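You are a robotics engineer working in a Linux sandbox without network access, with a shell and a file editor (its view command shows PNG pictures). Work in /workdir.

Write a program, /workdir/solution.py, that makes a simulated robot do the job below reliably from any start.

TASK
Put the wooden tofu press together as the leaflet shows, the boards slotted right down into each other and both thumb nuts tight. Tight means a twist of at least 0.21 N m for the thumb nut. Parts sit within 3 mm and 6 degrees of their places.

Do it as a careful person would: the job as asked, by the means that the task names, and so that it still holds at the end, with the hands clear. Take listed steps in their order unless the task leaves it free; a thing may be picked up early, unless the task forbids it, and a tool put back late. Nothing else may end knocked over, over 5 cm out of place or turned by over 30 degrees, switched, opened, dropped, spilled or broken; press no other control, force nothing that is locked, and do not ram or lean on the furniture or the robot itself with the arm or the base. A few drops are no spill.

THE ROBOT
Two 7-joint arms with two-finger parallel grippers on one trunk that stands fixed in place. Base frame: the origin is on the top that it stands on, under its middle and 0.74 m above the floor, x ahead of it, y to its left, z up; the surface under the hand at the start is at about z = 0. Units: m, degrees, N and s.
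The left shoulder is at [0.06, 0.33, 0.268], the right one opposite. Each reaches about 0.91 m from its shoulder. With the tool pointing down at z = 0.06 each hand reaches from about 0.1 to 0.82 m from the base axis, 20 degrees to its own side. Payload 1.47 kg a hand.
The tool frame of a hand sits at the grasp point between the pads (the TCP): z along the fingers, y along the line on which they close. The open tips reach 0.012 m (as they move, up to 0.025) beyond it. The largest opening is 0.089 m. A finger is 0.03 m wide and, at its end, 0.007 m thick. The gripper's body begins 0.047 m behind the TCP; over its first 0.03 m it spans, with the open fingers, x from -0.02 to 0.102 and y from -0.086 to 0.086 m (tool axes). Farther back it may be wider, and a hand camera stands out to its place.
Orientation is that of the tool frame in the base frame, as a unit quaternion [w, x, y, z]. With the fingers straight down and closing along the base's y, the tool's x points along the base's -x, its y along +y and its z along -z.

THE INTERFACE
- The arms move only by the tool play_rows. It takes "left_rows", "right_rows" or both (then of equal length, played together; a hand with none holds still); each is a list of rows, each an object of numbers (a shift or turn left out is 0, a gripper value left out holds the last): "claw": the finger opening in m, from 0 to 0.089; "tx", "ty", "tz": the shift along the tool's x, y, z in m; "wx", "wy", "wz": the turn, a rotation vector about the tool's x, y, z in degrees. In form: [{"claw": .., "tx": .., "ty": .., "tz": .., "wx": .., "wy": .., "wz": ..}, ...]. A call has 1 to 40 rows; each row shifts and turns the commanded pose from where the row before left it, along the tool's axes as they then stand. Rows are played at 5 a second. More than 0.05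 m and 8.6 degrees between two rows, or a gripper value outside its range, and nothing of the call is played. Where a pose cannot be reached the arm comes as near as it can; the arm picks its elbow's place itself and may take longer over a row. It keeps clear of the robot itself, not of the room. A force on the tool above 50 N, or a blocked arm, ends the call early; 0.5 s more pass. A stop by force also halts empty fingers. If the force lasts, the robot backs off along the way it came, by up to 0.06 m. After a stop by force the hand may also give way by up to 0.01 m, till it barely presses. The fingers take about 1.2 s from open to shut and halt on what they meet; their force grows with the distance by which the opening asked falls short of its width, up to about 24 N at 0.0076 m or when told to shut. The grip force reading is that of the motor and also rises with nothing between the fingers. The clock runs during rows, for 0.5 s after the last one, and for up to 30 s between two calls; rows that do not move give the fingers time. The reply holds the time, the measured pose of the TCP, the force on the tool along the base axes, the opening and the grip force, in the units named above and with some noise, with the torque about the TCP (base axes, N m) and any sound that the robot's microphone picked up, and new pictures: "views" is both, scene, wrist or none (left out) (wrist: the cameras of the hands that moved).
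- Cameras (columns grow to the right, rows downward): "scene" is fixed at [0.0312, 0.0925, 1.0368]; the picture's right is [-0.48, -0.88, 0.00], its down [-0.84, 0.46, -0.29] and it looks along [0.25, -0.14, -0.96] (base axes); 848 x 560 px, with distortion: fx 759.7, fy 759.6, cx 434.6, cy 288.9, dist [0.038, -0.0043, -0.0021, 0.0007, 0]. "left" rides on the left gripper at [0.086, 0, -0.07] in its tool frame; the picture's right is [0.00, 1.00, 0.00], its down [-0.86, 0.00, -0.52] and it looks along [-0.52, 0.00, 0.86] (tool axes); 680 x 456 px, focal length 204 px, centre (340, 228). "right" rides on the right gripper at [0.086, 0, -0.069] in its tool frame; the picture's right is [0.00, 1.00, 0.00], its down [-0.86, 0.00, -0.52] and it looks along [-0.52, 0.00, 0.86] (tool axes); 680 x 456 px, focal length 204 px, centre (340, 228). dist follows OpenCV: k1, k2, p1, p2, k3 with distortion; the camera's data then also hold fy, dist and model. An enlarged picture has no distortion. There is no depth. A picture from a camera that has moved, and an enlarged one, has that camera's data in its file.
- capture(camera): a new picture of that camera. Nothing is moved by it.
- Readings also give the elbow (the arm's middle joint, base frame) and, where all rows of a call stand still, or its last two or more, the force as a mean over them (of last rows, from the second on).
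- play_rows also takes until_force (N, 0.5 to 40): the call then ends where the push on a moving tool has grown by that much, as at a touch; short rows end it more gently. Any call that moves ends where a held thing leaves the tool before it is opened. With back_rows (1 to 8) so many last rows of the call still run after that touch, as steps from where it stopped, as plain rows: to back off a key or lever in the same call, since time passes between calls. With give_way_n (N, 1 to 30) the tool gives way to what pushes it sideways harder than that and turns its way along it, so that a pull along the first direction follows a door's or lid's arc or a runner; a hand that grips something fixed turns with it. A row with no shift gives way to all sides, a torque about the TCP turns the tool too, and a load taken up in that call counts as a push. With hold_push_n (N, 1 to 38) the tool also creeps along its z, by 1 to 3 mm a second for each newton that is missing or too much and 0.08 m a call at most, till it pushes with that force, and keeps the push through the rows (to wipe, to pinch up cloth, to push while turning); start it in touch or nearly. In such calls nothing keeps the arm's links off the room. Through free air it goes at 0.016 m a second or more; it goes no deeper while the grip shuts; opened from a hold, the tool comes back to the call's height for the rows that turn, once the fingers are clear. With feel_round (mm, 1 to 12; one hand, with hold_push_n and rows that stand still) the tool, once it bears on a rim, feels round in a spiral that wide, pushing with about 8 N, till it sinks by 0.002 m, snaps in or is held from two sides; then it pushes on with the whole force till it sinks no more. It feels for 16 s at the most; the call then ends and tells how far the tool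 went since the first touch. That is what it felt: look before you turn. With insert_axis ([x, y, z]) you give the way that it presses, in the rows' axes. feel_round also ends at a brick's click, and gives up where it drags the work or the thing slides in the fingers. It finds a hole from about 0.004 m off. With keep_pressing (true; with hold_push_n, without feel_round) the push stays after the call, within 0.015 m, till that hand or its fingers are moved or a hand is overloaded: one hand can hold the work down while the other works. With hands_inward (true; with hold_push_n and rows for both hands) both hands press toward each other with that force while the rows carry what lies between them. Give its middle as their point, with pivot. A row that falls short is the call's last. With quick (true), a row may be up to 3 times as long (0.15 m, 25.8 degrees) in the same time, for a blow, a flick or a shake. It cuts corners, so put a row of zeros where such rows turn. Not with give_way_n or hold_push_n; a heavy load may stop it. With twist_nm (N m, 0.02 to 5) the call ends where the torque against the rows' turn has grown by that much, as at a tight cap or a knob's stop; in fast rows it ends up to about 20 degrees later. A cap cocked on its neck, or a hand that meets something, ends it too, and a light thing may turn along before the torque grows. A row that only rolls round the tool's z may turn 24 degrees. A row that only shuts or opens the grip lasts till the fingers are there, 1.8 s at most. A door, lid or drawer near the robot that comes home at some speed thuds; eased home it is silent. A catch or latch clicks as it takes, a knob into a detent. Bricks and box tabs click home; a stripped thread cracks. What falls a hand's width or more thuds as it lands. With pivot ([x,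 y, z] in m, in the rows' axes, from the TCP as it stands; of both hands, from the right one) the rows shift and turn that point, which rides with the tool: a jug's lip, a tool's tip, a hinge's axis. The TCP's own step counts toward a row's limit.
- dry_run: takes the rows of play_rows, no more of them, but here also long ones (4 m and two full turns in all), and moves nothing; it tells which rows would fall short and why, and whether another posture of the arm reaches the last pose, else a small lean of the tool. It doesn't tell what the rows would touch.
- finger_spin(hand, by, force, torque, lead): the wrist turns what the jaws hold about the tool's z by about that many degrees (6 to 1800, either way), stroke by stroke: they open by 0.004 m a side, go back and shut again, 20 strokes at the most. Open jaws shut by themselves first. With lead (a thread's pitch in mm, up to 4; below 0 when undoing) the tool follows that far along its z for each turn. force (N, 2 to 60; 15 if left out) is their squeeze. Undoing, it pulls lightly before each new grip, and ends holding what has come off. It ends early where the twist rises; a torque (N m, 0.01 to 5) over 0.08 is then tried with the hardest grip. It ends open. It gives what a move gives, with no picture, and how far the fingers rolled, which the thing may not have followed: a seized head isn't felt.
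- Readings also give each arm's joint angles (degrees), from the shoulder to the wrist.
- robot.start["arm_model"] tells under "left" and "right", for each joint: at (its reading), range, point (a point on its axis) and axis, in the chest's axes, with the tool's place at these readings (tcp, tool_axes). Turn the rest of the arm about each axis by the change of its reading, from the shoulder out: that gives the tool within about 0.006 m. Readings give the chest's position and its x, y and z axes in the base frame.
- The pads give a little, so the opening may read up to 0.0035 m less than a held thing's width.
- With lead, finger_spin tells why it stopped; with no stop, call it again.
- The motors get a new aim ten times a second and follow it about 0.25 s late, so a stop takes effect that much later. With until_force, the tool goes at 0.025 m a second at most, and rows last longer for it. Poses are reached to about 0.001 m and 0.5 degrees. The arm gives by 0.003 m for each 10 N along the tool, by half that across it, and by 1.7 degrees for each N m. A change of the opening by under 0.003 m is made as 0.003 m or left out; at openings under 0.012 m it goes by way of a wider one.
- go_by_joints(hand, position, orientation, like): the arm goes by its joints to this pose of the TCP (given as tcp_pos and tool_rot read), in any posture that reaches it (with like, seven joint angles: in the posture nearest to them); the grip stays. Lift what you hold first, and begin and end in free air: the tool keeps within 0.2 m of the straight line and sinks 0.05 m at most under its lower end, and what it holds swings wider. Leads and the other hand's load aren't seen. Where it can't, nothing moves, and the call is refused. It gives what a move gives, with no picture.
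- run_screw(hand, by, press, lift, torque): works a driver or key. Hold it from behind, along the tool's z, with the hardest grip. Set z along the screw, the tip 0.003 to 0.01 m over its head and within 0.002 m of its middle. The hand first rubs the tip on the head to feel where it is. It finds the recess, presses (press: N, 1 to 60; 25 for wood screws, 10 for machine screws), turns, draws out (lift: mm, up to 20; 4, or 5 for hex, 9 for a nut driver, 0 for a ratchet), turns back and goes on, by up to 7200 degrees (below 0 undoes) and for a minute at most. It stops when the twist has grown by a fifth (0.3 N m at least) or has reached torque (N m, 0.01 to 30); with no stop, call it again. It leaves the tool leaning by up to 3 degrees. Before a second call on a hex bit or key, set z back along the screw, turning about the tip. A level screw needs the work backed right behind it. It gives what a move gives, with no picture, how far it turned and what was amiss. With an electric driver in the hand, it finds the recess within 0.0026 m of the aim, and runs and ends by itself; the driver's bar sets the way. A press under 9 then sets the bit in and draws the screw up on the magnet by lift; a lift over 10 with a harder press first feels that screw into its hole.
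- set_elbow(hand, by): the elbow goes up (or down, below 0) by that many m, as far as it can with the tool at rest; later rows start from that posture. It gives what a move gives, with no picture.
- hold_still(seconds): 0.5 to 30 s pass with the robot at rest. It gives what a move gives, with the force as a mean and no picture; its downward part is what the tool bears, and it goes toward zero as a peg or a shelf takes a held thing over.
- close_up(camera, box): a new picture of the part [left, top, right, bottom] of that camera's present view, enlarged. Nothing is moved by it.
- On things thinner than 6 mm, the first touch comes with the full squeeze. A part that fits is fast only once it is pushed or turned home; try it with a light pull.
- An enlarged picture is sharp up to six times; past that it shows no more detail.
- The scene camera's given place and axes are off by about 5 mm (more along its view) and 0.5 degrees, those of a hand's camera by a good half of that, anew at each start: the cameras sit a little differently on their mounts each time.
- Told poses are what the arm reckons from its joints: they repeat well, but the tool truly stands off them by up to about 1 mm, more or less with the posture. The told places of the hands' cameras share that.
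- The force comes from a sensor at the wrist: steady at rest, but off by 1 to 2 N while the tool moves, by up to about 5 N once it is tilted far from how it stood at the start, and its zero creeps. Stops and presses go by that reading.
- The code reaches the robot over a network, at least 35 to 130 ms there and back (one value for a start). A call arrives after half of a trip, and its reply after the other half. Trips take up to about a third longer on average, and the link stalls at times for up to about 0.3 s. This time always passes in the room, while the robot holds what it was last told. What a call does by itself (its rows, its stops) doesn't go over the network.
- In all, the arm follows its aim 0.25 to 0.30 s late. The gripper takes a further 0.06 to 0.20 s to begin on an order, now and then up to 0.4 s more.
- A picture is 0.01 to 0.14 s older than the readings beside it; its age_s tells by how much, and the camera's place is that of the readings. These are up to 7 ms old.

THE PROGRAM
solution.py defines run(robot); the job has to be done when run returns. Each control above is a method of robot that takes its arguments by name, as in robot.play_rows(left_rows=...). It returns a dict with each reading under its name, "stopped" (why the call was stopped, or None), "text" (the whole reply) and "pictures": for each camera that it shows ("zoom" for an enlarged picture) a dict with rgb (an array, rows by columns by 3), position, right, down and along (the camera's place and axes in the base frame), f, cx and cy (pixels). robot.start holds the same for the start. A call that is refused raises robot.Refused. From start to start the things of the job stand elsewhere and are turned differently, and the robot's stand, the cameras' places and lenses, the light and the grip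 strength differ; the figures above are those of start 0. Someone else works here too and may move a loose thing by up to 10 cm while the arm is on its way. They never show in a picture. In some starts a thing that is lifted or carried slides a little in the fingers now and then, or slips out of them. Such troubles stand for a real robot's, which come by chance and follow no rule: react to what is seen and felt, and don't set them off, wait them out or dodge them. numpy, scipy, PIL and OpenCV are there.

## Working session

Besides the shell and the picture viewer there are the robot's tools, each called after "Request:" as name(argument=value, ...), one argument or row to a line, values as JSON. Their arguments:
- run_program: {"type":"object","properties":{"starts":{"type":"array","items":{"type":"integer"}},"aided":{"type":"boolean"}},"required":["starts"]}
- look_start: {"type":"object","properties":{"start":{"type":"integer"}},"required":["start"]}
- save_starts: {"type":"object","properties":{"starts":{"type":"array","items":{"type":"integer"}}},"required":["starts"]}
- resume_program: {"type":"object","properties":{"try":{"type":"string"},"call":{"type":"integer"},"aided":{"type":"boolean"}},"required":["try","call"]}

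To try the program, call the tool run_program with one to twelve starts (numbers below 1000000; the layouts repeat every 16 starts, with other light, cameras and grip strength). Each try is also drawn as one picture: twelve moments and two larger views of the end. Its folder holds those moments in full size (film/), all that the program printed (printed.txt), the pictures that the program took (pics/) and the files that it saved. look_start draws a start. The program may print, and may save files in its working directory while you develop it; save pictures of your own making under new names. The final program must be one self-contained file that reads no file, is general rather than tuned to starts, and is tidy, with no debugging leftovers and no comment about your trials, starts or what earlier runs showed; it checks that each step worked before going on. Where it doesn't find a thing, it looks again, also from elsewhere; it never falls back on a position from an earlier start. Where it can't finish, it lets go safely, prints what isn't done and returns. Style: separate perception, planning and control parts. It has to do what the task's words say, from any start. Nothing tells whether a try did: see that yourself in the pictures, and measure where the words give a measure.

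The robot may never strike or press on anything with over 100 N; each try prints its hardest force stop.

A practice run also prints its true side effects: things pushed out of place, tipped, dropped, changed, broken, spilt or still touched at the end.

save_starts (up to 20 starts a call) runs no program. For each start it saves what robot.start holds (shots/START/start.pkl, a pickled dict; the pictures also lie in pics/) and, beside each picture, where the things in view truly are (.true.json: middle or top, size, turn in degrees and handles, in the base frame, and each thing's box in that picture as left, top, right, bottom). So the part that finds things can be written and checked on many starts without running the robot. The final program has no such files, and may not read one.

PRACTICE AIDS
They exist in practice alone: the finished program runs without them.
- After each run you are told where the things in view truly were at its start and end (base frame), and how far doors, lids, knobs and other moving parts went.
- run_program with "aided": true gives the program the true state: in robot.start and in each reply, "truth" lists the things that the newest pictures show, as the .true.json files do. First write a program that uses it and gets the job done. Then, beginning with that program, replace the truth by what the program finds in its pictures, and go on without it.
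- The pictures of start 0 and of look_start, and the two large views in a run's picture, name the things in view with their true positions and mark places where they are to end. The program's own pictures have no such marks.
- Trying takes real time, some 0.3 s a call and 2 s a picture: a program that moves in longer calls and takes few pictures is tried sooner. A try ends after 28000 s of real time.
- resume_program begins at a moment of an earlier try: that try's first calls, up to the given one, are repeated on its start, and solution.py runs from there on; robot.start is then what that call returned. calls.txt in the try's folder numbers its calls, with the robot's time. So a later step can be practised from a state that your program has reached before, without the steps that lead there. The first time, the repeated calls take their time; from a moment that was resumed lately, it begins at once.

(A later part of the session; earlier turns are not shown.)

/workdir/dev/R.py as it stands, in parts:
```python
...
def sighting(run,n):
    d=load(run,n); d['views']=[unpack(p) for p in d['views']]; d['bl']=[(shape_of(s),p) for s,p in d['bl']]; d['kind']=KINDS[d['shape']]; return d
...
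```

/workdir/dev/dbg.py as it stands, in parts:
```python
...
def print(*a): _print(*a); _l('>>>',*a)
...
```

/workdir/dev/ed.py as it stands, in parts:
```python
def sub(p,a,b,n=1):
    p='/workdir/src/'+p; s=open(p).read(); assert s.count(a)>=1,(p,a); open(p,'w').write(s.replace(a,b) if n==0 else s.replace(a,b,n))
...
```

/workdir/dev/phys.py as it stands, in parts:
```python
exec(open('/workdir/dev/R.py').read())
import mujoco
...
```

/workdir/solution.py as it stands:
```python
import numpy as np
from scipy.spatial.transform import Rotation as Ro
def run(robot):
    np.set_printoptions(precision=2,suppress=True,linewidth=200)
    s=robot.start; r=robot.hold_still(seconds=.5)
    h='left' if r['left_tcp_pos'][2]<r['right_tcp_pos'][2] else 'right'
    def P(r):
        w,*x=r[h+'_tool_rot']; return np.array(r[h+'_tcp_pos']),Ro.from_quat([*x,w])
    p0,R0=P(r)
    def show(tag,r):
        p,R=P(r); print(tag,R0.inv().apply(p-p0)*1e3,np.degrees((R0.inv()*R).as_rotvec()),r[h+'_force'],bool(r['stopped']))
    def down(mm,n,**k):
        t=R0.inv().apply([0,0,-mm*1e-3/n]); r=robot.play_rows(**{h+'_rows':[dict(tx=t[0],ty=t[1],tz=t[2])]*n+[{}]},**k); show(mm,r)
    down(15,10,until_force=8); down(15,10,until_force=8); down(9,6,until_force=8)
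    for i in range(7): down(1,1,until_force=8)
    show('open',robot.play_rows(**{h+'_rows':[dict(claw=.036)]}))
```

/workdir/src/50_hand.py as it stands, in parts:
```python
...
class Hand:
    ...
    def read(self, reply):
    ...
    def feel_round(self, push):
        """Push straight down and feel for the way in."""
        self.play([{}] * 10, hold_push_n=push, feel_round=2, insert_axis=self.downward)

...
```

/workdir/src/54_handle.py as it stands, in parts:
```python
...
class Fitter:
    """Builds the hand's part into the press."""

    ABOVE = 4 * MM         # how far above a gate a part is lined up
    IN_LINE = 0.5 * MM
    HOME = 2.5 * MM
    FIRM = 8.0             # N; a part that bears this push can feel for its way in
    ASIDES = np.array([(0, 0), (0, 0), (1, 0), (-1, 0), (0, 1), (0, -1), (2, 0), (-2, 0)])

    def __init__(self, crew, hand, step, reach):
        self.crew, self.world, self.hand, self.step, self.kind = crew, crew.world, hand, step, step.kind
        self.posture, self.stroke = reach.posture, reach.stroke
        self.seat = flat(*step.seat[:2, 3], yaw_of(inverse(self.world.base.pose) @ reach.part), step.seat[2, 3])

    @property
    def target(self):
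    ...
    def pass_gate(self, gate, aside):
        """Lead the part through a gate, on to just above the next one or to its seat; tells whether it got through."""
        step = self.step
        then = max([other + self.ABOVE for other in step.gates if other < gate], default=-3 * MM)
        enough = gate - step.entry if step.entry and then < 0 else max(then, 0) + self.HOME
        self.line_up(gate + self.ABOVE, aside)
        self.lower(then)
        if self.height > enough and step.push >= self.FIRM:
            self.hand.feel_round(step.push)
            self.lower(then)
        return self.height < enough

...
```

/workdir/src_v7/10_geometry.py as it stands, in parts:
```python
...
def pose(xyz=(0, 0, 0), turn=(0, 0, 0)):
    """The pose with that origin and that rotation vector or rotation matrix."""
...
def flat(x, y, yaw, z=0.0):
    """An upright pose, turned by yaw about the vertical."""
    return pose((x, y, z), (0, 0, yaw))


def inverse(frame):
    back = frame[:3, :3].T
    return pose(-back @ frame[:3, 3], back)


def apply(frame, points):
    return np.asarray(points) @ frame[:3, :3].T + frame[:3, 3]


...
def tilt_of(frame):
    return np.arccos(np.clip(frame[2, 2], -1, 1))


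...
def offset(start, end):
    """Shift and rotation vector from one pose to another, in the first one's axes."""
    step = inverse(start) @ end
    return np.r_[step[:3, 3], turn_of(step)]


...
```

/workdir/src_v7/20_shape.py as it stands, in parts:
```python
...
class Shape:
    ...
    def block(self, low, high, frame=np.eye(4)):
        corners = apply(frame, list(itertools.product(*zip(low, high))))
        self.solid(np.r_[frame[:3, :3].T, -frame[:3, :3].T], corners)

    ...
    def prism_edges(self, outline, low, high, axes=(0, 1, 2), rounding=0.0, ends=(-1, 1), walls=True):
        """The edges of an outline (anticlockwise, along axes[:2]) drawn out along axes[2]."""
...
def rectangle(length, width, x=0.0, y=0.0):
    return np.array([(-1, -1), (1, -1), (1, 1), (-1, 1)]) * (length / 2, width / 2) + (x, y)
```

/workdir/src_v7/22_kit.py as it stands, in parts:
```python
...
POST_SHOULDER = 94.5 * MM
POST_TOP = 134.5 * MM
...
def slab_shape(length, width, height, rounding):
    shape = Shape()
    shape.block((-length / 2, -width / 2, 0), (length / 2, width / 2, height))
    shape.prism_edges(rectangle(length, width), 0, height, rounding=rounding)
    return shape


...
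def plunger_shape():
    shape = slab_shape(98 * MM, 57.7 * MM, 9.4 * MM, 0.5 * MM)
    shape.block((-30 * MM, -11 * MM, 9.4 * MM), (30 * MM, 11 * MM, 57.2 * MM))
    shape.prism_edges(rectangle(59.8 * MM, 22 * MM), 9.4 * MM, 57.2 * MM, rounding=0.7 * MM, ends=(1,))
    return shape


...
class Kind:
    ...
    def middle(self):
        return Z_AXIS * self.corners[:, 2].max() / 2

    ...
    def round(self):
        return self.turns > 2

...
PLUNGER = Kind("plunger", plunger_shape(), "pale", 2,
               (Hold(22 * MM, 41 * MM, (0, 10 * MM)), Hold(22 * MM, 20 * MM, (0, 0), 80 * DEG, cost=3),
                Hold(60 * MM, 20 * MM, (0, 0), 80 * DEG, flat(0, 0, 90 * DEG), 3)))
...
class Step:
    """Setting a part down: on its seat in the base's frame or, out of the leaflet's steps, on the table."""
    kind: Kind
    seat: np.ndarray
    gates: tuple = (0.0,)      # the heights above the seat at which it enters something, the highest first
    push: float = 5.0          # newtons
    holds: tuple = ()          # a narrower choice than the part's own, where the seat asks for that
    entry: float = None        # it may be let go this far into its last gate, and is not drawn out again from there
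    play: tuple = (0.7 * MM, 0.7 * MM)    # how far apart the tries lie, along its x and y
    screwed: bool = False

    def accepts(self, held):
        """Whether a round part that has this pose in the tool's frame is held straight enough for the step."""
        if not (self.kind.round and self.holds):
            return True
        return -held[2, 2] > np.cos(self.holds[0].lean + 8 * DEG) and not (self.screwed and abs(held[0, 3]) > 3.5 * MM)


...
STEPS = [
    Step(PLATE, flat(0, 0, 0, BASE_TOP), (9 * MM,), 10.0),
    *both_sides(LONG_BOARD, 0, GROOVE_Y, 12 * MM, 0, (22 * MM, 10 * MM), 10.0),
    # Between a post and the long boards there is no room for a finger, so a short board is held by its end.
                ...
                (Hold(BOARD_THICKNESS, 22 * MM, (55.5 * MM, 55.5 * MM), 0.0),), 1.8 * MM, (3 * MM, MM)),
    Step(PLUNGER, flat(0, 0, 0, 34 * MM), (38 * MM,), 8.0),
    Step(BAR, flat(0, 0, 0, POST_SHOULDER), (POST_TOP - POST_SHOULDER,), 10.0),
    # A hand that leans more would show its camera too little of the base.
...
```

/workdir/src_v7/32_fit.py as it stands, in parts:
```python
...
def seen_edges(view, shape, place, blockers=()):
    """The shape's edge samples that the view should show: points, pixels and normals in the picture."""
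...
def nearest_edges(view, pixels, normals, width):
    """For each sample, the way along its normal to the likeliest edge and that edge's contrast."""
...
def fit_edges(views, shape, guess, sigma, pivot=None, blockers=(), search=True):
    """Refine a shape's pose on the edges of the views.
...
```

```bash
cd /workdir; grep -n "def prism_edges" -A22 src/20_shape.py; cat > /tmp/t5.py <<'E'
exec(open('/workdir/dev/R.py').read())
import glob,re
from scipy.optimize import minimize
np.set_printoptions(precision=2,suppress=True,linewidth=200)
D=[]
for run in sorted(glob.glob('/workdir/runs/04[278]_*')+glob.glob('/workdir/runs/052_*')):
    run=run.split('/')[-1]
    try: L=open(f'/workdir/runs/{run}/log.txt').read(); L=L[L.index('TAKE plunger'):L.index('FIT plunger')]
    except Exception: continue
    for n,s in re.findall(r'see#(\d+) loose s([\d.]+)',L):
        d=sighting(run,int(n))
        if float(s)>.7 and d['kind'] is PLUNGER and tilt_of(d['pose'])<.02: D.append(d)
print(len(D))
def model(p):
    L,W,H,l,w,h,r=np.array(p)*MM
    shape=slab_shape(L,W,H,0.5*MM); shape.block((-l/2,-w/2,H),(l/2,w/2,h)); shape.prism_edges(rectangle(l,w),H,h,rounding=r,ends=(1,)); return shape
def run(p,show=False):
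    sh=model(p); cost=0; E=[]; S=[]
    for d in D:
        f=fit_edges(d['views'],sh,d['pose'],[MM,MM,MM,0,0,DEG],None,d['bl'],False); v=d['views'][0]
        pts,pix,nrm=seen_edges(v,sh,f.pose,d['bl']); way,c=nearest_edges(v,pix,nrm,2.5); cost+=np.mean(np.where(c>.02,1-np.exp(-(way/1.2)**2),1)); S.append(f.support)
        sg=np.sign(apply(inverse(f.pose),v.eye)[0]); E.append([*(offset(d['pose'],f.pose)[:3]/MM*(sg,1,1)),f.pose[2,3]/MM])
    if show: print(np.array(p),'cost %.4f support %.3f'%(cost/len(D),np.mean(S)),'shift to camera',np.mean(E,0),flush=True)
    return cost/len(D)
p=np.array([98,57.7,9.4,59.8,22,57.2,.7]); best=run(p,True)
for step in (.6,.3):
  for rep in range(2):
    for i in range(7):
        for s in (1,-1):
            q=p.copy(); q[i]+=s*step; c=run(q) if q[i]>0 else 9
            if c<best-1e-3: p,best=q,c; break
    run(p,True)
run([97,57,9.4,60,22,58,.7],True)
E
OMP_NUM_THREADS=1 timeout 570 python3 /tmp/t5.py
```

```text
99:    def prism_edges(self, outline, low, high, axes=(0, 1, 2), rounding=0.0, ends=(-1, 1), walls=True):
100-        """The edges of an outline (anticlockwise, along axes[:2]) drawn out along axes[2]."""
101-        basis = np.eye(3)[list(axes)]
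102-        corners = np.asarray(outline, float) @ basis[:2]
103-        sides = unit(np.roll(outline, -1, 0) - np.asarray(outline))
104-        normals = sides[:, ::-1] * (1, -1) @ basis[:2]
105-        for i, corner in enumerate(corners):
106-            following = corners[(i + 1) % len(corners)]
107-            for end in ends:
108-                level = basis[2] * (high if end > 0 else low)
109-                self.edge(corner + level, following + level, normals[i], end * basis[2], rounding)
110-            if walls:
111-                convex = sides[i - 1, 0] * sides[i, 1] > sides[i - 1, 1] * sides[i, 0]
112-                self.edge(corner + basis[2] * low, corner + basis[2] * high, normals[i - 1], normals[i],
113-                          rounding if convex else 0.0)
114-
115-    def edges_from(self, eye):
116-        """Points and directions of the edges that face an eye, given in the shape's frame."""
117-        axis, tangent, first, second = (self.samples[:, i:i + 3] for i in (0, 3, 6, 9))
118-        rounding, flank = self.samples[:, 12:13], self.samples[:, 13:]
119-        sight = unit(eye - axis)
120-        shown = np.c_[(first * sight).sum(1), (second * sight).sum(1)] > 0.02
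121-        crease = unit(first + second)
52
[98.  57.7  9.4 59.8 22.  57.2  0.7] cost 0.2016 support 0.871 shift to camera [-0.01  0.   -0.02 -0.3 ]
[98.6 57.7  8.8 59.2 22.  57.2  0.7] cost 0.1645 support 0.904 shift to camera [-0.26 -0.    0.31  0.02]
[98.  57.7  8.8 59.2 22.  57.2  0.7] cost 0.1606 support 0.902 shift to camera [ 0.05 -0.    0.48  0.2 ]
[98.3 57.7  8.8 59.2 22.  57.2  0.7] cost 0.1568 support 0.904 shift to camera [-0.11 -0.    0.36  0.08]
[98.3 57.7  8.8 59.2 22.  57.2  0.7] cost 0.1568 support 0.904 shift to camera [-0.11 -0.    0.36  0.08]
[97.  57.   9.4 60.  22.  58.   0.7] cost 0.3773 support 0.720 shift to camera [0.49 0.   0.47 0.18]
```

```bash
cd /workdir; for f in runs/0[345]*/log.txt; do awk '/FIT plunger/{f=1} /TAKE/{f=0} f&&/lowered/{print}' $f; done | sed 's/.*: \[//; s/\].*//' | python3 -c "
import sys,numpy as np
a=np.array([list(map(float,l.split())) for l in sys.stdin]); print(len(a),(a[:,2]>2.5).sum(),a[a[:,2]<2.5].mean(0).round(2),a[a[:,2]<2.5].std(0).round(2),np.abs(a[a[:,2]<2.5]).max(0))"
```

```text
65 6 [ 0.18 -0.34  0.13 -0.   -0.89 -0.02] [0.59 0.54 0.39 0.09 0.65 0.16] [2.12 1.34 1.4  0.25 2.54 0.33]
```

```bash
cd /workdir; python3 - <<'E'
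exec(open('/workdir/dev/ed.py').read())
sub('22_kit.py',"""    shape = slab_shape(98 * MM, 57.7 * MM, 9.4 * MM, 0.5 * MM)
    shape.block((-30 * MM, -11 * MM, 9.4 * MM), (30 * MM, 11 * MM, 57.2 * MM))
    shape.prism_edges(rectangle(59.8 * MM, 22 * MM), 9.4 * MM, 57.2 * MM, rounding=0.7 * MM, ends=(1,))
""","""    shape = slab_shape(98 * MM, 57.7 * MM, 8.8 * MM, 0.5 * MM)
    shape.block((-30 * MM, -11 * MM, 8.8 * MM), (30 * MM, 11 * MM, 57.2 * MM))
    shape.prism_edges(rectangle(59.2 * MM, 22 * MM), 8.8 * MM, 57.2 * MM, rounding=0.7 * MM, ends=(1,))
""")
sub('22_kit.py',"""    screwed: bool = False
""","""    feels: bool = False        # where it sticks, it may be rubbed round under a firm push to find its way in
    screwed: bool = False
""")
sub('22_kit.py',"(9 * MM,), 10.0),","(9 * MM,), 10.0, feels=True),")
sub('22_kit.py',"(22 * MM, 10 * MM), 10.0),","(22 * MM, 10 * MM), 10.0, feels=True),")
sub('22_kit.py',"    Step(PLUNGER, flat(0, 0, 0, 34 * MM), (38 * MM,), 8.0),","    # The plunger has play in the box, and a harder push would make it skid off the middle.\n    Step(PLUNGER, flat(0, 0, 0, 34 * MM), (38 * MM,), 4.0, feels=True),")
sub('22_kit.py',"(POST_TOP - POST_SHOULDER,), 10.0),","(POST_TOP - POST_SHOULDER,), 10.0, feels=True),")
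sub('54_handle.py',"    FIRM = 8.0             # N; a part that bears this push can feel for its way in\n","")
sub('54_handle.py',"""        if self.height > enough and step.push >= self.FIRM:
            self.hand.feel_round(step.push)
""","""        if self.height > enough and step.feels:
            self.hand.feel_round(max(step.push, 8.0))
""")
E
grep -n "FIRM" src/* dev/dbg.py; python3 dev/build.py; python3 dev/unused.py; python3 dev/build.py dev/dbg.py
```

```text
2761 lines
once: ['numpy']
long []
2879 lines
```

Request:
run_program(
  starts=[157,160,161,162,164,169],
)

```text
start 157: the program ran to its end; ended at 1083 s after 660 calls; force stops 0; side effects: none; picture: runs/054_start157/film.png
truly, at the start (base frame, m): tofu press base middle [0.214, -0.041, 0.067], turned -94.0 degrees; drain plate middle [-0.042, 0.111, 0.006], turned 148.0 degrees; long side board middle [0.318, -0.206, 0.04], turned 173.0 degrees; short end board middle [0.27, -0.317, 0.035], turned 177.0 degrees; long side board middle [0.313, -0.247, 0.04], turned 173.0 degrees; short end board middle [0.268, -0.359, 0.035], turned 177.0 degrees; wooden plunger middle [0.325, 0.181, 0.029], turned 41.0 degrees; press bar middle [0.351, -0.042, 0.007], turned -114.0 degrees; rubber buffer middle [0.169, 0.108, 0.008], turned -94.0 degrees; rubber buffer middle [0.202, 0.271, 0.008], turned 87.0 degrees; thumb nut middle [0.112, -0.109, 0.009], turned 166.0 degrees; thumb nut middle [0.17, -0.205, 0.009], turned -19.0 degrees; leaflet middle [0.543, -0.026, 0.133], turned -95.0 degrees; iron pot prong middle [0.295, 0.375, 0.044], turned -180.0 degrees; iron pot prong middle [0.295, 0.415, 0.044], turned -180.0 degrees; long board rack middle [0.315, -0.226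, 0.01], turned -97.0 degrees
truly, at the end (base frame, m): tofu press base middle [0.214, -0.039, 0.067], turned -93.0 degrees; drain plate middle [0.213, -0.039, 0.029], turned 87.0 degrees; long side board middle [0.248, -0.041, 0.043], turned 87.0 degrees; short end board middle [0.217, 0.015, 0.048], turned -3.0 degrees; long side board middle [0.18, -0.038, 0.043], turned -93.0 degrees; short end board middle [0.211, -0.093, 0.048], turned 177.0 degrees; wooden plunger middle [0.213, -0.04, 0.064], turned 87.0 degrees; press bar middle [0.213, -0.039, 0.102], turned -93.0 degrees; rubber buffer middle [0.209, -0.127, 0.117], turned 139.0 degrees; rubber buffer middle [0.218, 0.049, 0.117], turned -169.0 degrees; thumb nut middle [0.209, -0.127, 0.134], turned -76.0 degrees; thumb nut middle [0.219, 0.048, 0.134], turned -140.0 degrees
Setback: the plunger is not where it was.
The press is together.

start 160: the program ran to its end; ended at 1025 s after 610 calls; force stops 0; side effects: none; picture: runs/054_start160/film.png
truly, at the start (base frame, m): tofu press base middle [0.266, 0.01, 0.067], turned 79.0 degrees; drain plate middle [0.169, 0.215, 0.006], turned -87.0 degrees; long side board middle [0.403, -0.149, 0.04], turned 176.0 degrees; short end board middle [0.352, -0.304, 0.035], turned -156.0 degrees; long side board middle [0.4, -0.191, 0.04], turned 176.0 degrees; short end board middle [0.369, -0.342, 0.035], turned -156.0 degrees; wooden plunger middle [0.423, 0.221, 0.029], turned -93.0 degrees; press bar middle [0.451, -0.002, 0.007], turned 95.0 degrees; rubber buffer middle [0.342, 0.241, 0.008], turned 53.0 degrees; rubber buffer middle [0.212, 0.302, 0.008], turned 35.0 degrees; thumb nut middle [0.212, -0.161, 0.009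], turned 72.0 degrees; thumb nut middle [0.147, -0.216, 0.009], turned 69.0 degrees; leaflet middle [0.606, 0.021, 0.133], turned -91.0 degrees; long board rack middle [0.402, -0.17, 0.01], turned -94.0 degrees; iron pot prong middle [0.345, 0.425, 0.044], turned -180.0 degrees; short board rack middle [0.361, -0.323, 0.01], turned -66.0 degrees
truly, at the end (base frame, m): tofu press base middle [0.263, 0.008, 0.067], turned 77.0 degrees; drain plate middle [0.263, 0.008, 0.029], turned 77.0 degrees; long side board middle [0.23, 0.015, 0.043], turned -103.0 degrees; short end board middle [0.275, 0.061, 0.048], turned -13.0 degrees; long side board middle [0.296, 0.001, 0.043], turned -103.0 degrees; short end board middle [0.251, -0.045, 0.048], turned -13.0 degrees; wooden plunger middle [0.263, 0.007, 0.064], turned -102.0 degrees; press bar middle [0.263, 0.007, 0.102], turned 77.0 degrees; rubber buffer middle [0.243, -0.078, 0.117], turned 62.0 degrees; rubber buffer middle [0.283, 0.094, 0.117], turned 92.0 degrees; thumb nut middle [0.243, -0.078, 0.134], turned 164.0 degrees; thumb nut middle [0.282, 0.094, 0.134], turned -43.0 degrees
The press is together.

start 161: the program ran to its end; ended at 1131 s after 694 calls; force stops 0; side effects: none; picture: runs/054_start161/film.png
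truly, at the start (base frame, m): tofu press base middle [0.199, 0.028, 0.067], turned -20.0 degrees; drain plate middle [0.26, 0.236, 0.006], turned -56.0 degrees; long side board middle [0.328, -0.146, 0.04], turned 174.0 degrees; short end board middle [0.307, -0.282, 0.035], turned -167.0 degrees; long side board middle [0.323, -0.187, 0.04], turned 174.0 degrees; short end board middle [0.316, -0.322, 0.035], turned -167.0 degrees; wooden plunger middle [0.42, 0.225, 0.029], turned -118.0 degrees; press bar middle [0.381, 0.014, 0.007], turned -78.0 degrees; rubber buffer middle [0.185, -0.115, 0.008], turned 107.0 degrees; thumb nut middle [0.079, -0.102, 0.009], turned 173.0 degrees; thumb nut middle [0.083, -0.153, 0.009], turned 99.0 degrees; iron pot prong middle [0.345, 0.425, 0.044], turned -180.0 degrees; long board rack middle [0.325, -0.166, 0.01], turned -96.0 degrees; iron pot prong middle [0.345, 0.465, 0.044], turned -180.0 degrees; leaflet middle [0.593, 0.089, 0.133], turned -90.0 degrees; iron pot prong middle [0.345, 0.505, 0.044], turned -180.0 degrees
truly, at the end (base frame, m): tofu press base middle [0.195, 0.03, 0.067], turned -20.0 degrees; long side board middle [0.206, 0.062, 0.043], turned -20.0 degrees; short end board middle [0.144, 0.048, 0.048], turned -110.0 degrees; long side board middle [0.184, -0.002, 0.043], turned 160.0 degrees; short end board middle [0.246, 0.012, 0.048], turned 70.0 degrees; wooden plunger middle [0.195, 0.029, 0.064], turned -19.0 degrees; press bar middle [0.195, 0.03, 0.102], turned -20.0 degrees; rubber buffer middle [0.278, 0.0, 0.117], turned 160.0 degrees; rubber buffer middle [0.113, 0.06, 0.117], turned 160.0 degrees; thumb nut middle [0.278, 0.0, 0.134], turned 176.0 degrees; thumb nut middle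 [0.112, 0.06, 0.134], turned 66.0 degrees
Setback: the short board is not between the fingers.
Setback: the left hand was stopped on its way.
Setback: the buffer is not between the fingers.
The press is together.

start 162: the program ran to its end; ended at 1290 s after 713 calls; force stops 0; side effects: none; picture: runs/054_start162/film.png
truly, at the start (base frame, m): tofu press base middle [0.211, -0.056, 0.067], turned -90.0 degrees; drain plate middle [0.203, 0.185, 0.006], turned 130.0 degrees; long side board middle [0.271, -0.213, 0.04], turned 176.0 degrees; short end board middle [0.267, -0.344, 0.035], turned 170.0 degrees; long side board middle [0.268, -0.255, 0.04], turned 176.0 degrees; short end board middle [0.259, -0.385, 0.035], turned 170.0 degrees; wooden plunger middle [0.346, 0.179, 0.029], turned 13.0 degrees; press bar middle [0.329, -0.044, 0.007], turned 79.0 degrees; rubber buffer middle [-0.031, 0.235, 0.008], turned 0.0 degrees; rubber buffer middle [0.198, 0.091, 0.008], turned -7.0 degrees; thumb nut middle [0.147, -0.223, 0.009], turned 81.0 degrees; leaflet middle [0.545, -0.019, 0.133], turned -97.0 degrees; long board rack middle [0.27, -0.234, 0.01], turned -94.0 degrees; short board rack middle [0.263, -0.364, 0.01], turned -100.0 degrees; iron pot prong middle [0.295, 0.375, 0.044], turned -180.0 degrees; iron pot prong middle [0.295, 0.415, 0.044], turned -180.0 degrees
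truly, at the end (base frame, m): tofu press base middle [0.213, -0.055, 0.067], turned -91.0 degrees; long side board middle [0.247, -0.056, 0.043], turned 89.0 degrees; short end board middle [0.214, -0.002, 0.048], turned 179.0 degrees; long side board middle [0.179, -0.055, 0.043], turned 89.0 degrees; short end board middle [0.212, -0.11, 0.048], turned 179.0 degrees; wooden plunger middle [0.212, -0.057, 0.064], turned -91.0 degrees; press bar middle [0.213, -0.056, 0.102], turned 89.0 degrees; rubber buffer middle [0.215, 0.032, 0.117], turned -153.0 degrees; rubber buffer middle [0.211, -0.143, 0.117], turned -123.0 degrees; thumb nut middle [0.211, -0.143, 0.134], turned -26.0 degrees; thumb nut middle [0.215, 0.033, 0.134], turned -94.0 degrees
Setback: the drain plate is not between the fingers.
Setback: the left arm finds no free way.
Setback: the left arm finds no free way.
Setback: the buffer is not where it was.
The press is together.

start 164: the program ran to its end; ended at 1190 s after 661 calls; force stops 0; side effects: none; picture: runs/054_start164/film.png
truly, at the start (base frame, m): tofu press base middle [0.268, -0.062, 0.067], turned -102.0 degrees; drain plate middle [0.373, 0.162, 0.006], turned -34.0 degrees; long side board middle [0.378, -0.263, 0.04], turned -178.0 degrees; short end board middle [0.191, -0.402, 0.035], turned -159.0 degrees; long side board middle [0.379, -0.305, 0.04], turned -178.0 degrees; short end board middle [0.206, -0.441, 0.035], turned -159.0 degrees; wooden plunger middle [0.135, 0.213, 0.029], turned 47.0 degrees; press bar middle [0.38, -0.085, 0.007], turned -90.0 degrees; rubber buffer middle [0.422, -0.129, 0.008], turned 113.0 degrees; rubber buffer middle [0.129, -0.031, 0.008], turned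 61.0 degrees; thumb nut middle [0.191, -0.275, 0.009], turned 71.0 degrees; thumb nut middle [0.314, -0.378, 0.009], turned 78.0 degrees; leaflet middle [0.554, -0.014, 0.133], turned -91.0 degrees; long board rack middle [0.379, -0.284, 0.01], turned -88.0 degrees; short board rack middle [0.199, -0.421, 0.01], turned -69.0 degrees; iron pot prong middle [0.345, 0.325, 0.044], turned -180.0 degrees
truly, at the end (base frame, m): tofu press base middle [0.262, -0.059, 0.067], turned -105.0 degrees; drain plate middle [0.262, -0.058, 0.029], turned -105.0 degrees; long side board middle [0.229, -0.049, 0.043], turned -105.0 degrees; short end board middle [0.277, -0.006, 0.048], turned -15.0 degrees; long side board middle [0.295, -0.067, 0.043], turned -105.0 degrees; short end board middle [0.248, -0.11, 0.048], turned 165.0 degrees; wooden plunger middle [0.262, -0.057, 0.064], turned -105.0 degrees; press bar middle [0.262, -0.058, 0.102], turned -105.0 degrees; rubber buffer middle [0.239, -0.143, 0.117], turned 53.0 degrees; rubber buffer middle [0.286, 0.026, 0.117], turned 118.0 degrees; thumb nut middle [0.285, 0.026, 0.134], turned 2.0 degrees; thumb nut middle [0.239, -0.144, 0.134], turned 138.0 degrees
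Setback: the drain plate is not between the fingers.
Setback: there is no room to grip the short board that way.
The press is together.

start 169: the program ran to its end; ended at 1157 s after 657 calls; force stops 0; side effects: none; picture: runs/054_start169/film.png
truly, at the start (base frame, m): tofu press base middle [0.269, -0.245, 0.067], turned -91.0 degrees; drain plate middle [0.207, -0.059, 0.006], turned -77.0 degrees; long side board middle [0.354, -0.398, 0.04], turned -176.0 degrees; short end board middle [0.251, -0.552, 0.035], turned 163.0 degrees; long side board middle [0.357, -0.44, 0.04], turned -176.0 degrees; short end board middle [0.239, -0.592, 0.035], turned 163.0 degrees; wooden plunger middle [0.445, 0.029, 0.029], turned 98.0 degrees; press bar middle [0.391, -0.169, 0.007], turned 101.0 degrees; rubber buffer middle [0.438, -0.321, 0.008], turned -79.0 degrees; rubber buffer middle [0.328, -0.008, 0.008], turned -56.0 degrees; thumb nut middle [0.116, -0.436, 0.009], turned 103.0 degrees; long board rack middle [0.356, -0.419, 0.01], turned -86.0 degrees; short board rack middle [0.245, -0.572, 0.01], turned -107.0 degrees; iron pot prong middle [0.345, 0.175, 0.044], turned -180.0 degrees; leaflet middle [0.58, -0.292, 0.133], turned -95.0 degrees; iron pot prong middle [0.345, 0.215, 0.044], turned -180.0 degrees
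truly, at the end (base frame, m): tofu press base middle [0.266, -0.249, 0.067], turned -89.0 degrees; drain plate middle [0.266, -0.249, 0.029], turned -89.0 degrees; long side board middle [0.232, -0.249, 0.043], turned -89.0 degrees; short end board middle [0.265, -0.194, 0.048], turned -179.0 degrees; long side board middle [0.3, -0.248, 0.043], turned 91.0 degrees; short end board middle [0.266, -0.303, 0.048], turned -179.0 degrees; wooden plunger middle [0.265, -0.249, 0.064], turned 91.0 degrees; press bar middle [0.266, -0.25, 0.102], turned 90.0 degrees; rubber buffer middle [0.267, -0.337, 0.117], turned -55.0 degrees; rubber buffer middle [0.265, -0.161, 0.117], turned -75.0 degrees; thumb nut middle [0.265, -0.161, 0.134], turned 87.0 degrees; thumb nut middle [0.267, -0.337, 0.134], turned -161.0 degrees
The press is together.
```

```bash
cd /workdir; grep -B12 -A6 "was stopped on its way" runs/054_start161/log.txt | cut -c1-170; echo; grep -B3 -A2 "no free way" runs/054_start162/log.txt | cut -c1-150; awk '$2=="left"' runs/054_start162/track.txt | python3 -c "
import sys,numpy as np
last=None
for l in sys.stdin:
    p=l.split(); q=np.degrees(np.array(p[2:9],float)).round()
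    if 365<int(p[0])<430 and (last is None or np.abs(q-last).max()>2): print(p[0],q)
    last=q
" | head -20
```

```text
 317  527.6   stop left row 33:  F [ 0.3 -0.7  0.1] op 28.1 z 122.9
 319  527.6   see#124 held0.5 s0.94 w0.94 n264 [0.23 0.06 0.3  0.   0.11 0.09] 
 319  527.6   see#125 held6.0 s0.95 w0.95 n269 [-0.43 -0.    0.05  0.    0.05  0.03] 
 319  527.6   see#126 base s0.88 w0.74 n326 [ 0.08 -0.12 -0.33  0.03  0.   -0.  ] 
 319  527.6   lowered -3: [-0.23  0.3  -0.13  0.12 -0.04  0.  ] F [ 0.3 -0.7  0.1] op 28.1
 323  532.9   see#127 base s0.91 w0.78 n417 [ 0.18 -0.2   0.25  0.05  0.    0.01] 
 323  532.9   see#128 seated s0.99 w0.99 n359 [-0.41  0.32 -0.99 -0.04 -0.38 -0.02] 
 324  534.7 == TAKE buffer left cost 0.1 [ 183.46 -115.08   -0.01] tilt 0 grasp [0. 0.]
 330  553.5   see#129 loose s0.91 w0.87 n193 [ 1.06 -0.77  0.26  0.    0.    0.  ] 
 333  558.6   see#130 loose s0.90 w0.88 n181 [-0.09 -0.17  0.09  0.    0.    0.  ] 
 335  560.7   gripped 21.5 3.1 [-0.45  0.    0.01  0.    0.38  0.  ]
 337  564.0   stop left row 8: the held thing left the tool F [ 0.6 -1.3 -0.6] op 20.1 z 172.1
 337  564.0 >>> Setback: the left hand was stopped on its way.
 354  569.3 SURVEY#131 True [('base', 198.0, 29.0, 160), ('buffer', 185.0, -115.0, 0), ('thumb n', 78.0, -102.0, -6), ('thumb n', 83.0, -153.0, 9), ('leaflet', 591.0, 87.
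 354  569.3 -- FIT buffer
 357  584.6   see#132 base s0.85 w0.84 n239 [ 0.38  0.18  1.04  0.    0.   -0.16] 
 360  586.7   see#133 held0.5 s0.04 w0.02 n9 [-0.4  -0.01 -0.06 -0.   -0.02  0.  ] 
 360  586.7   see#134 held6.0 s0.03 w0.02 n8 [ 0.13 -0.   -0.39 -0.    0.1   0.  ] 
 360  586.7 >>> Setback: the buffer is not between the fingers.

 353  598.7   see#143 base s0.84 w0.84 n413 [0.13 0.03 0.08 0.04 0.   0.02] 
 353  598.7   see#144 seated s0.86 w0.84 n235 [-0.58 -0.7  -0.42  0.07 -0.03  0.  ] 
 356  619.3 == TAKE buffer left cost 0.8 [-31.09 233.79  -0.01] tilt 0 grasp [  5.55 -30.  ]
 357  620.1 >>> Setback: the left arm finds no free way.
 371  620.1 SURVEY#145 True [('base', 211.0, -58.0, 90), ('buffer', -31.0, 234.0, 0), ('thumb n', 39.0, -98.0, -9), ('thumb n', 147.0, -226.0, -8), ('
 371  620.1 == TAKE buffer left cost 1.5 [-30.89 233.69  -0.  ] tilt 0 grasp [  5.55 -30.  ]
 372  673.6 >>> Setback: the left arm finds no free way.
 388  706.2 SURVEY#146 True [('base', 210.0, -58.0, 90), ('buffer', -31.0, 234.0, 0), ('thumb n', 38.0, -97.0, -7), ('thumb n', 147.0, -226.0, -9), ('
 389  738.8 == TAKE buffer right cost 1.6 [-30.87 233.51  -0.01] tilt 0 grasp [  3.53 -20.  ]
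373 [ 81.  -6. -58.  45.  -1. 130.   1.]
389 [ 75.  -4. -77.  45.   2. 130.  -1.]
420 [ 56. -14. -38.  95.   0.  95. -57.]
421 [  41.  -25.   -3.  144.   -2.   61. -111.]
422 [  42.  -14.   -4.  154.   -1.   40. -111.]
424 [  42.   -3.   -4.  157.   -0.   26. -112.]
425 [  42.    0.   -4.  157.    0.   23. -113.]
427 [  41.  -25.   -3.  145.   -2.   60. -111.]
428 [ 58. -15. -39.  95.  -0.  95. -56.]
429 [ 75.  -4. -77.  45.   2. 130.  -1.]
```

```bash
cd /workdir; cp -r src src_v8; python3 dev/build.py; cat src/00_head.py; grep -nE '#|"""' src/10_* src/20_* src/21_* src/24_* src/30_* src/34_* src/36_* src/38_* | cut -d: -f3- | sed 's/^ *//' | cut -c1-150 | head -150; grep -nE "open\(|pickle|truth|sleep|import " solution.py
```

```text
2761 lines
"""Put the wooden tofu press together as its leaflet shows.

The file has five parts: geometry, the shapes of the kit and of the robot,
perception, planning, and control; the job that uses them comes last.
Lengths are in metres and angles in radians unless a name says otherwise.
"""
import copy
import functools
import itertools
from collections import Counter
from dataclasses import dataclass, field, replace

import cv2
import numpy as np
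from scipy import ndimage
from scipy.sparse.csgraph import dijkstra
from scipy.spatial import ConvexHull
from scipy.spatial.transform import Rotation

MM = 0.001
DEG = np.pi / 180
# =============================================================================
# Geometry: a pose is a 4 x 4 matrix
# =============================================================================
"""The pose with that origin and that rotation vector or rotation matrix."""
"""The rotation matrix nearest to a rounded one."""
"""An upright pose, turned by yaw about the vertical."""
"""The points as they lie in each of the frames."""
"""Shift and rotation vector from one pose to another, in the first one's axes."""
"""The pose that lies that share of the way from one pose to another."""
"""Unit vectors spread evenly round the z axis."""
DOWN = pose(turn=np.diag([-1.0, 1.0, -1.0]))    # a tool that points straight down
"""The poses that look the same for a thing with that many ways round."""
# =============================================================================
# Shapes of the kit and of the robot
# =============================================================================
"""A rigid thing as convex solids, which hide and collide, and as edges, which are seen.
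"""
"""One shape out of (shape, pose) pairs."""
"""The convex hull of an outline in y and z, drawn out along x."""
"""The two outlines of an upright drum."""
"""The rims and flanks of a turned thing; its profile of (radius, z) runs anticlockwise."""
"""The outline of a recess in a top face."""
"""The edges of an outline (anticlockwise, along axes[:2]) drawn out along axes[2]."""
"""Points and directions of the edges that face an eye, given in the shape's frame."""
"""Which points lie behind the solids, grown by that much, as seen from the eye."""
"""Points all over the surface of the solids, about that far apart."""
FAR = 0.05    # gaps are not told apart beyond this
"""Convex solids in the base frame, to be kept clear of."""
"""The gap between each ball and the nearest solid."""
"""How far the finger tips reach beyond the tool's origin; they swing on 55 mm links."""
"""The gripper in the tool's frame."""
"""The edges of the open fingers that stand out in the hand's own camera."""
"""Balls (x, y, z, radius) round the right arm in its zero posture, from its shoulder, and their links."""
# The space round an arm's foot that the robot keeps its hands out of, from the point under the shoulder.
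"""The robot's camera mast, which stands at the origin and leans back."""
"""The space round the work place in which walls may stand."""
# =============================================================================
# Perception
# =============================================================================
"""A picture and the place of its camera (x right, y down, z along the view)."""
self.colours = {}    # see colours_of
"""The picture at half its size."""
"""The logarithms of the three colours."""
"""This view less the pixels that these (shape, pose) pairs and balls take up, grown by that much."""
"""What an image of this view, of any size, holds at these pixels."""
"""Colour steps, relative to the brightness, at whole pixels along each normal."""
"""A grid over a rectangle of the table."""
"""What an image of the view holds at that level above each cell; nan where it is not shown."""
"""A picture's edges as complex numbers: how far they exceed that contrast, and twice their direction."""
"""For each colour of the kit, how much each pixel has it; the grey table is the reference."""
black = ndimage.grey_closing(plain * (0.35 + 0.65 * ramp(lightness, 0.1, -1.5)), 5)    # over a nut's brass ring
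"""How far outside a thing's footprint the points at these offsets from it lie."""
"""For each cell, how well the thing's colour fills its footprint there and edges run round it."""
"""The places that look most like the thing, as (score, pose) pairs."""
"""Fit a thing in each far view by itself, since they disagree a little, and keep the most telling fit."""
"""Fit a thing that stands level."""
"""Fits of the thing at its likeliest places, as (merit, fit) pairs."""
"""Blocks over whatever still shows on the table; at the back, where leaflets stand, they are tall."""
"""What a far view tells about a thing that may lie anyhow, beside or on the known (shape, pose) pairs."""
BLURS = (3.0, 1.5, 0.7)    # pixels of the small picture
"""For each pose, how well the thing's colour fills it and edges run along its own."""
"""Patches of space in which the views see the thing's colour, the likeliest first, as their points and odds."""
"""Poses that a fallen thing may have, each with a point of its skin at a point of the site."""
"""How far the points typically lie from each of the axes through their middle."""
"""The poses, each shifted and turned by about that much at its corners, and kept above the table."""
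"""The likeliest poses of a fallen thing at a site: random ones climb, and the best go on."""
"""The best fit of a thing in any pose: at one of the guessed poses, or else at a site near the hinted places."""
examined: bool = False    # its pose comes from a close look
"""What is known of the work place."""
clutter: Shape                                  # things of no known shape
loose: list = field(default_factory=list)       # parts that wait to be built in
built: list = field(default_factory=list)       # parts on the base, with poses in its frame
standing: list = field(default_factory=list)    # the racks and the leaflet
misses: list = field(default_factory=list)      # places at which a part has been sought in vain
guessed: bool = True                            # nothing has been seen yet
"""Before the first look, the whole table may be taken; the room is as wide as the given places show."""
"""How likely it is that what looks like a part at that place is one."""
"""Take in a close look; neighbours that have only been seen from afar will be off in the same way."""
"""The world as it will be when that step's turn has come."""
"""The things whose shapes are known, as (shape, pose) pairs."""
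"""All that the robot has to keep off, except the table."""
"""Takes stock of the table from far views: wide ones, and sharper ones of the work area."""
"""Of the (merit, things) options, the things of the best one, if that is good enough."""
"""The base with what is built on it; in doubt, it has not been turned end for end."""
"""Shift the cameras till they agree on a thing's place; gives that place, midway between their own."""
"""A board's rack, followed by the boards in it."""
"""Look for parts of that kind in any pose, where one is missing or does not look level."""
"""Fill in the world, in which the wanted kinds should lie loose; tells whether the base was found.
"""
"""Like fit_edges; a round part's turn is left alone, except that a nut's lobes are tried at three turns."""
"""Fit a part that may have slid, turned or rolled on what it rests on."""
"""A close look at a part that should rest near its known place; it lies otherwise if that fits clearly better."""
unsure = kind.round and not thing.examined    # from afar, it looks much the same however it lies
"""Where the hand's part is, near a pose in the tool's frame; it can slide between the pads, hardly across them."""
"""Where the base stands; little of it may show, so a wide search can mistake the boards' edges for its own."""
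"""How a part that has been let go sits near its place."""
7:import copy
8:import functools
9:import itertools
10:from collections import Counter
11:from dataclasses import dataclass, field, replace
13:import cv2
14:import numpy as np
15:from scipy import ndimage
16:from scipy.sparse.csgraph import dijkstra
17:from scipy.spatial import ConvexHull
18:from scipy.spatial.transform import Rotation
```

```bash
cd /workdir; md5sum solution.py; cp solution.py /tmp/final_candidate.py
```

```text
b8fe3992c54920b5295ab2da313d1d36  solution.py
```

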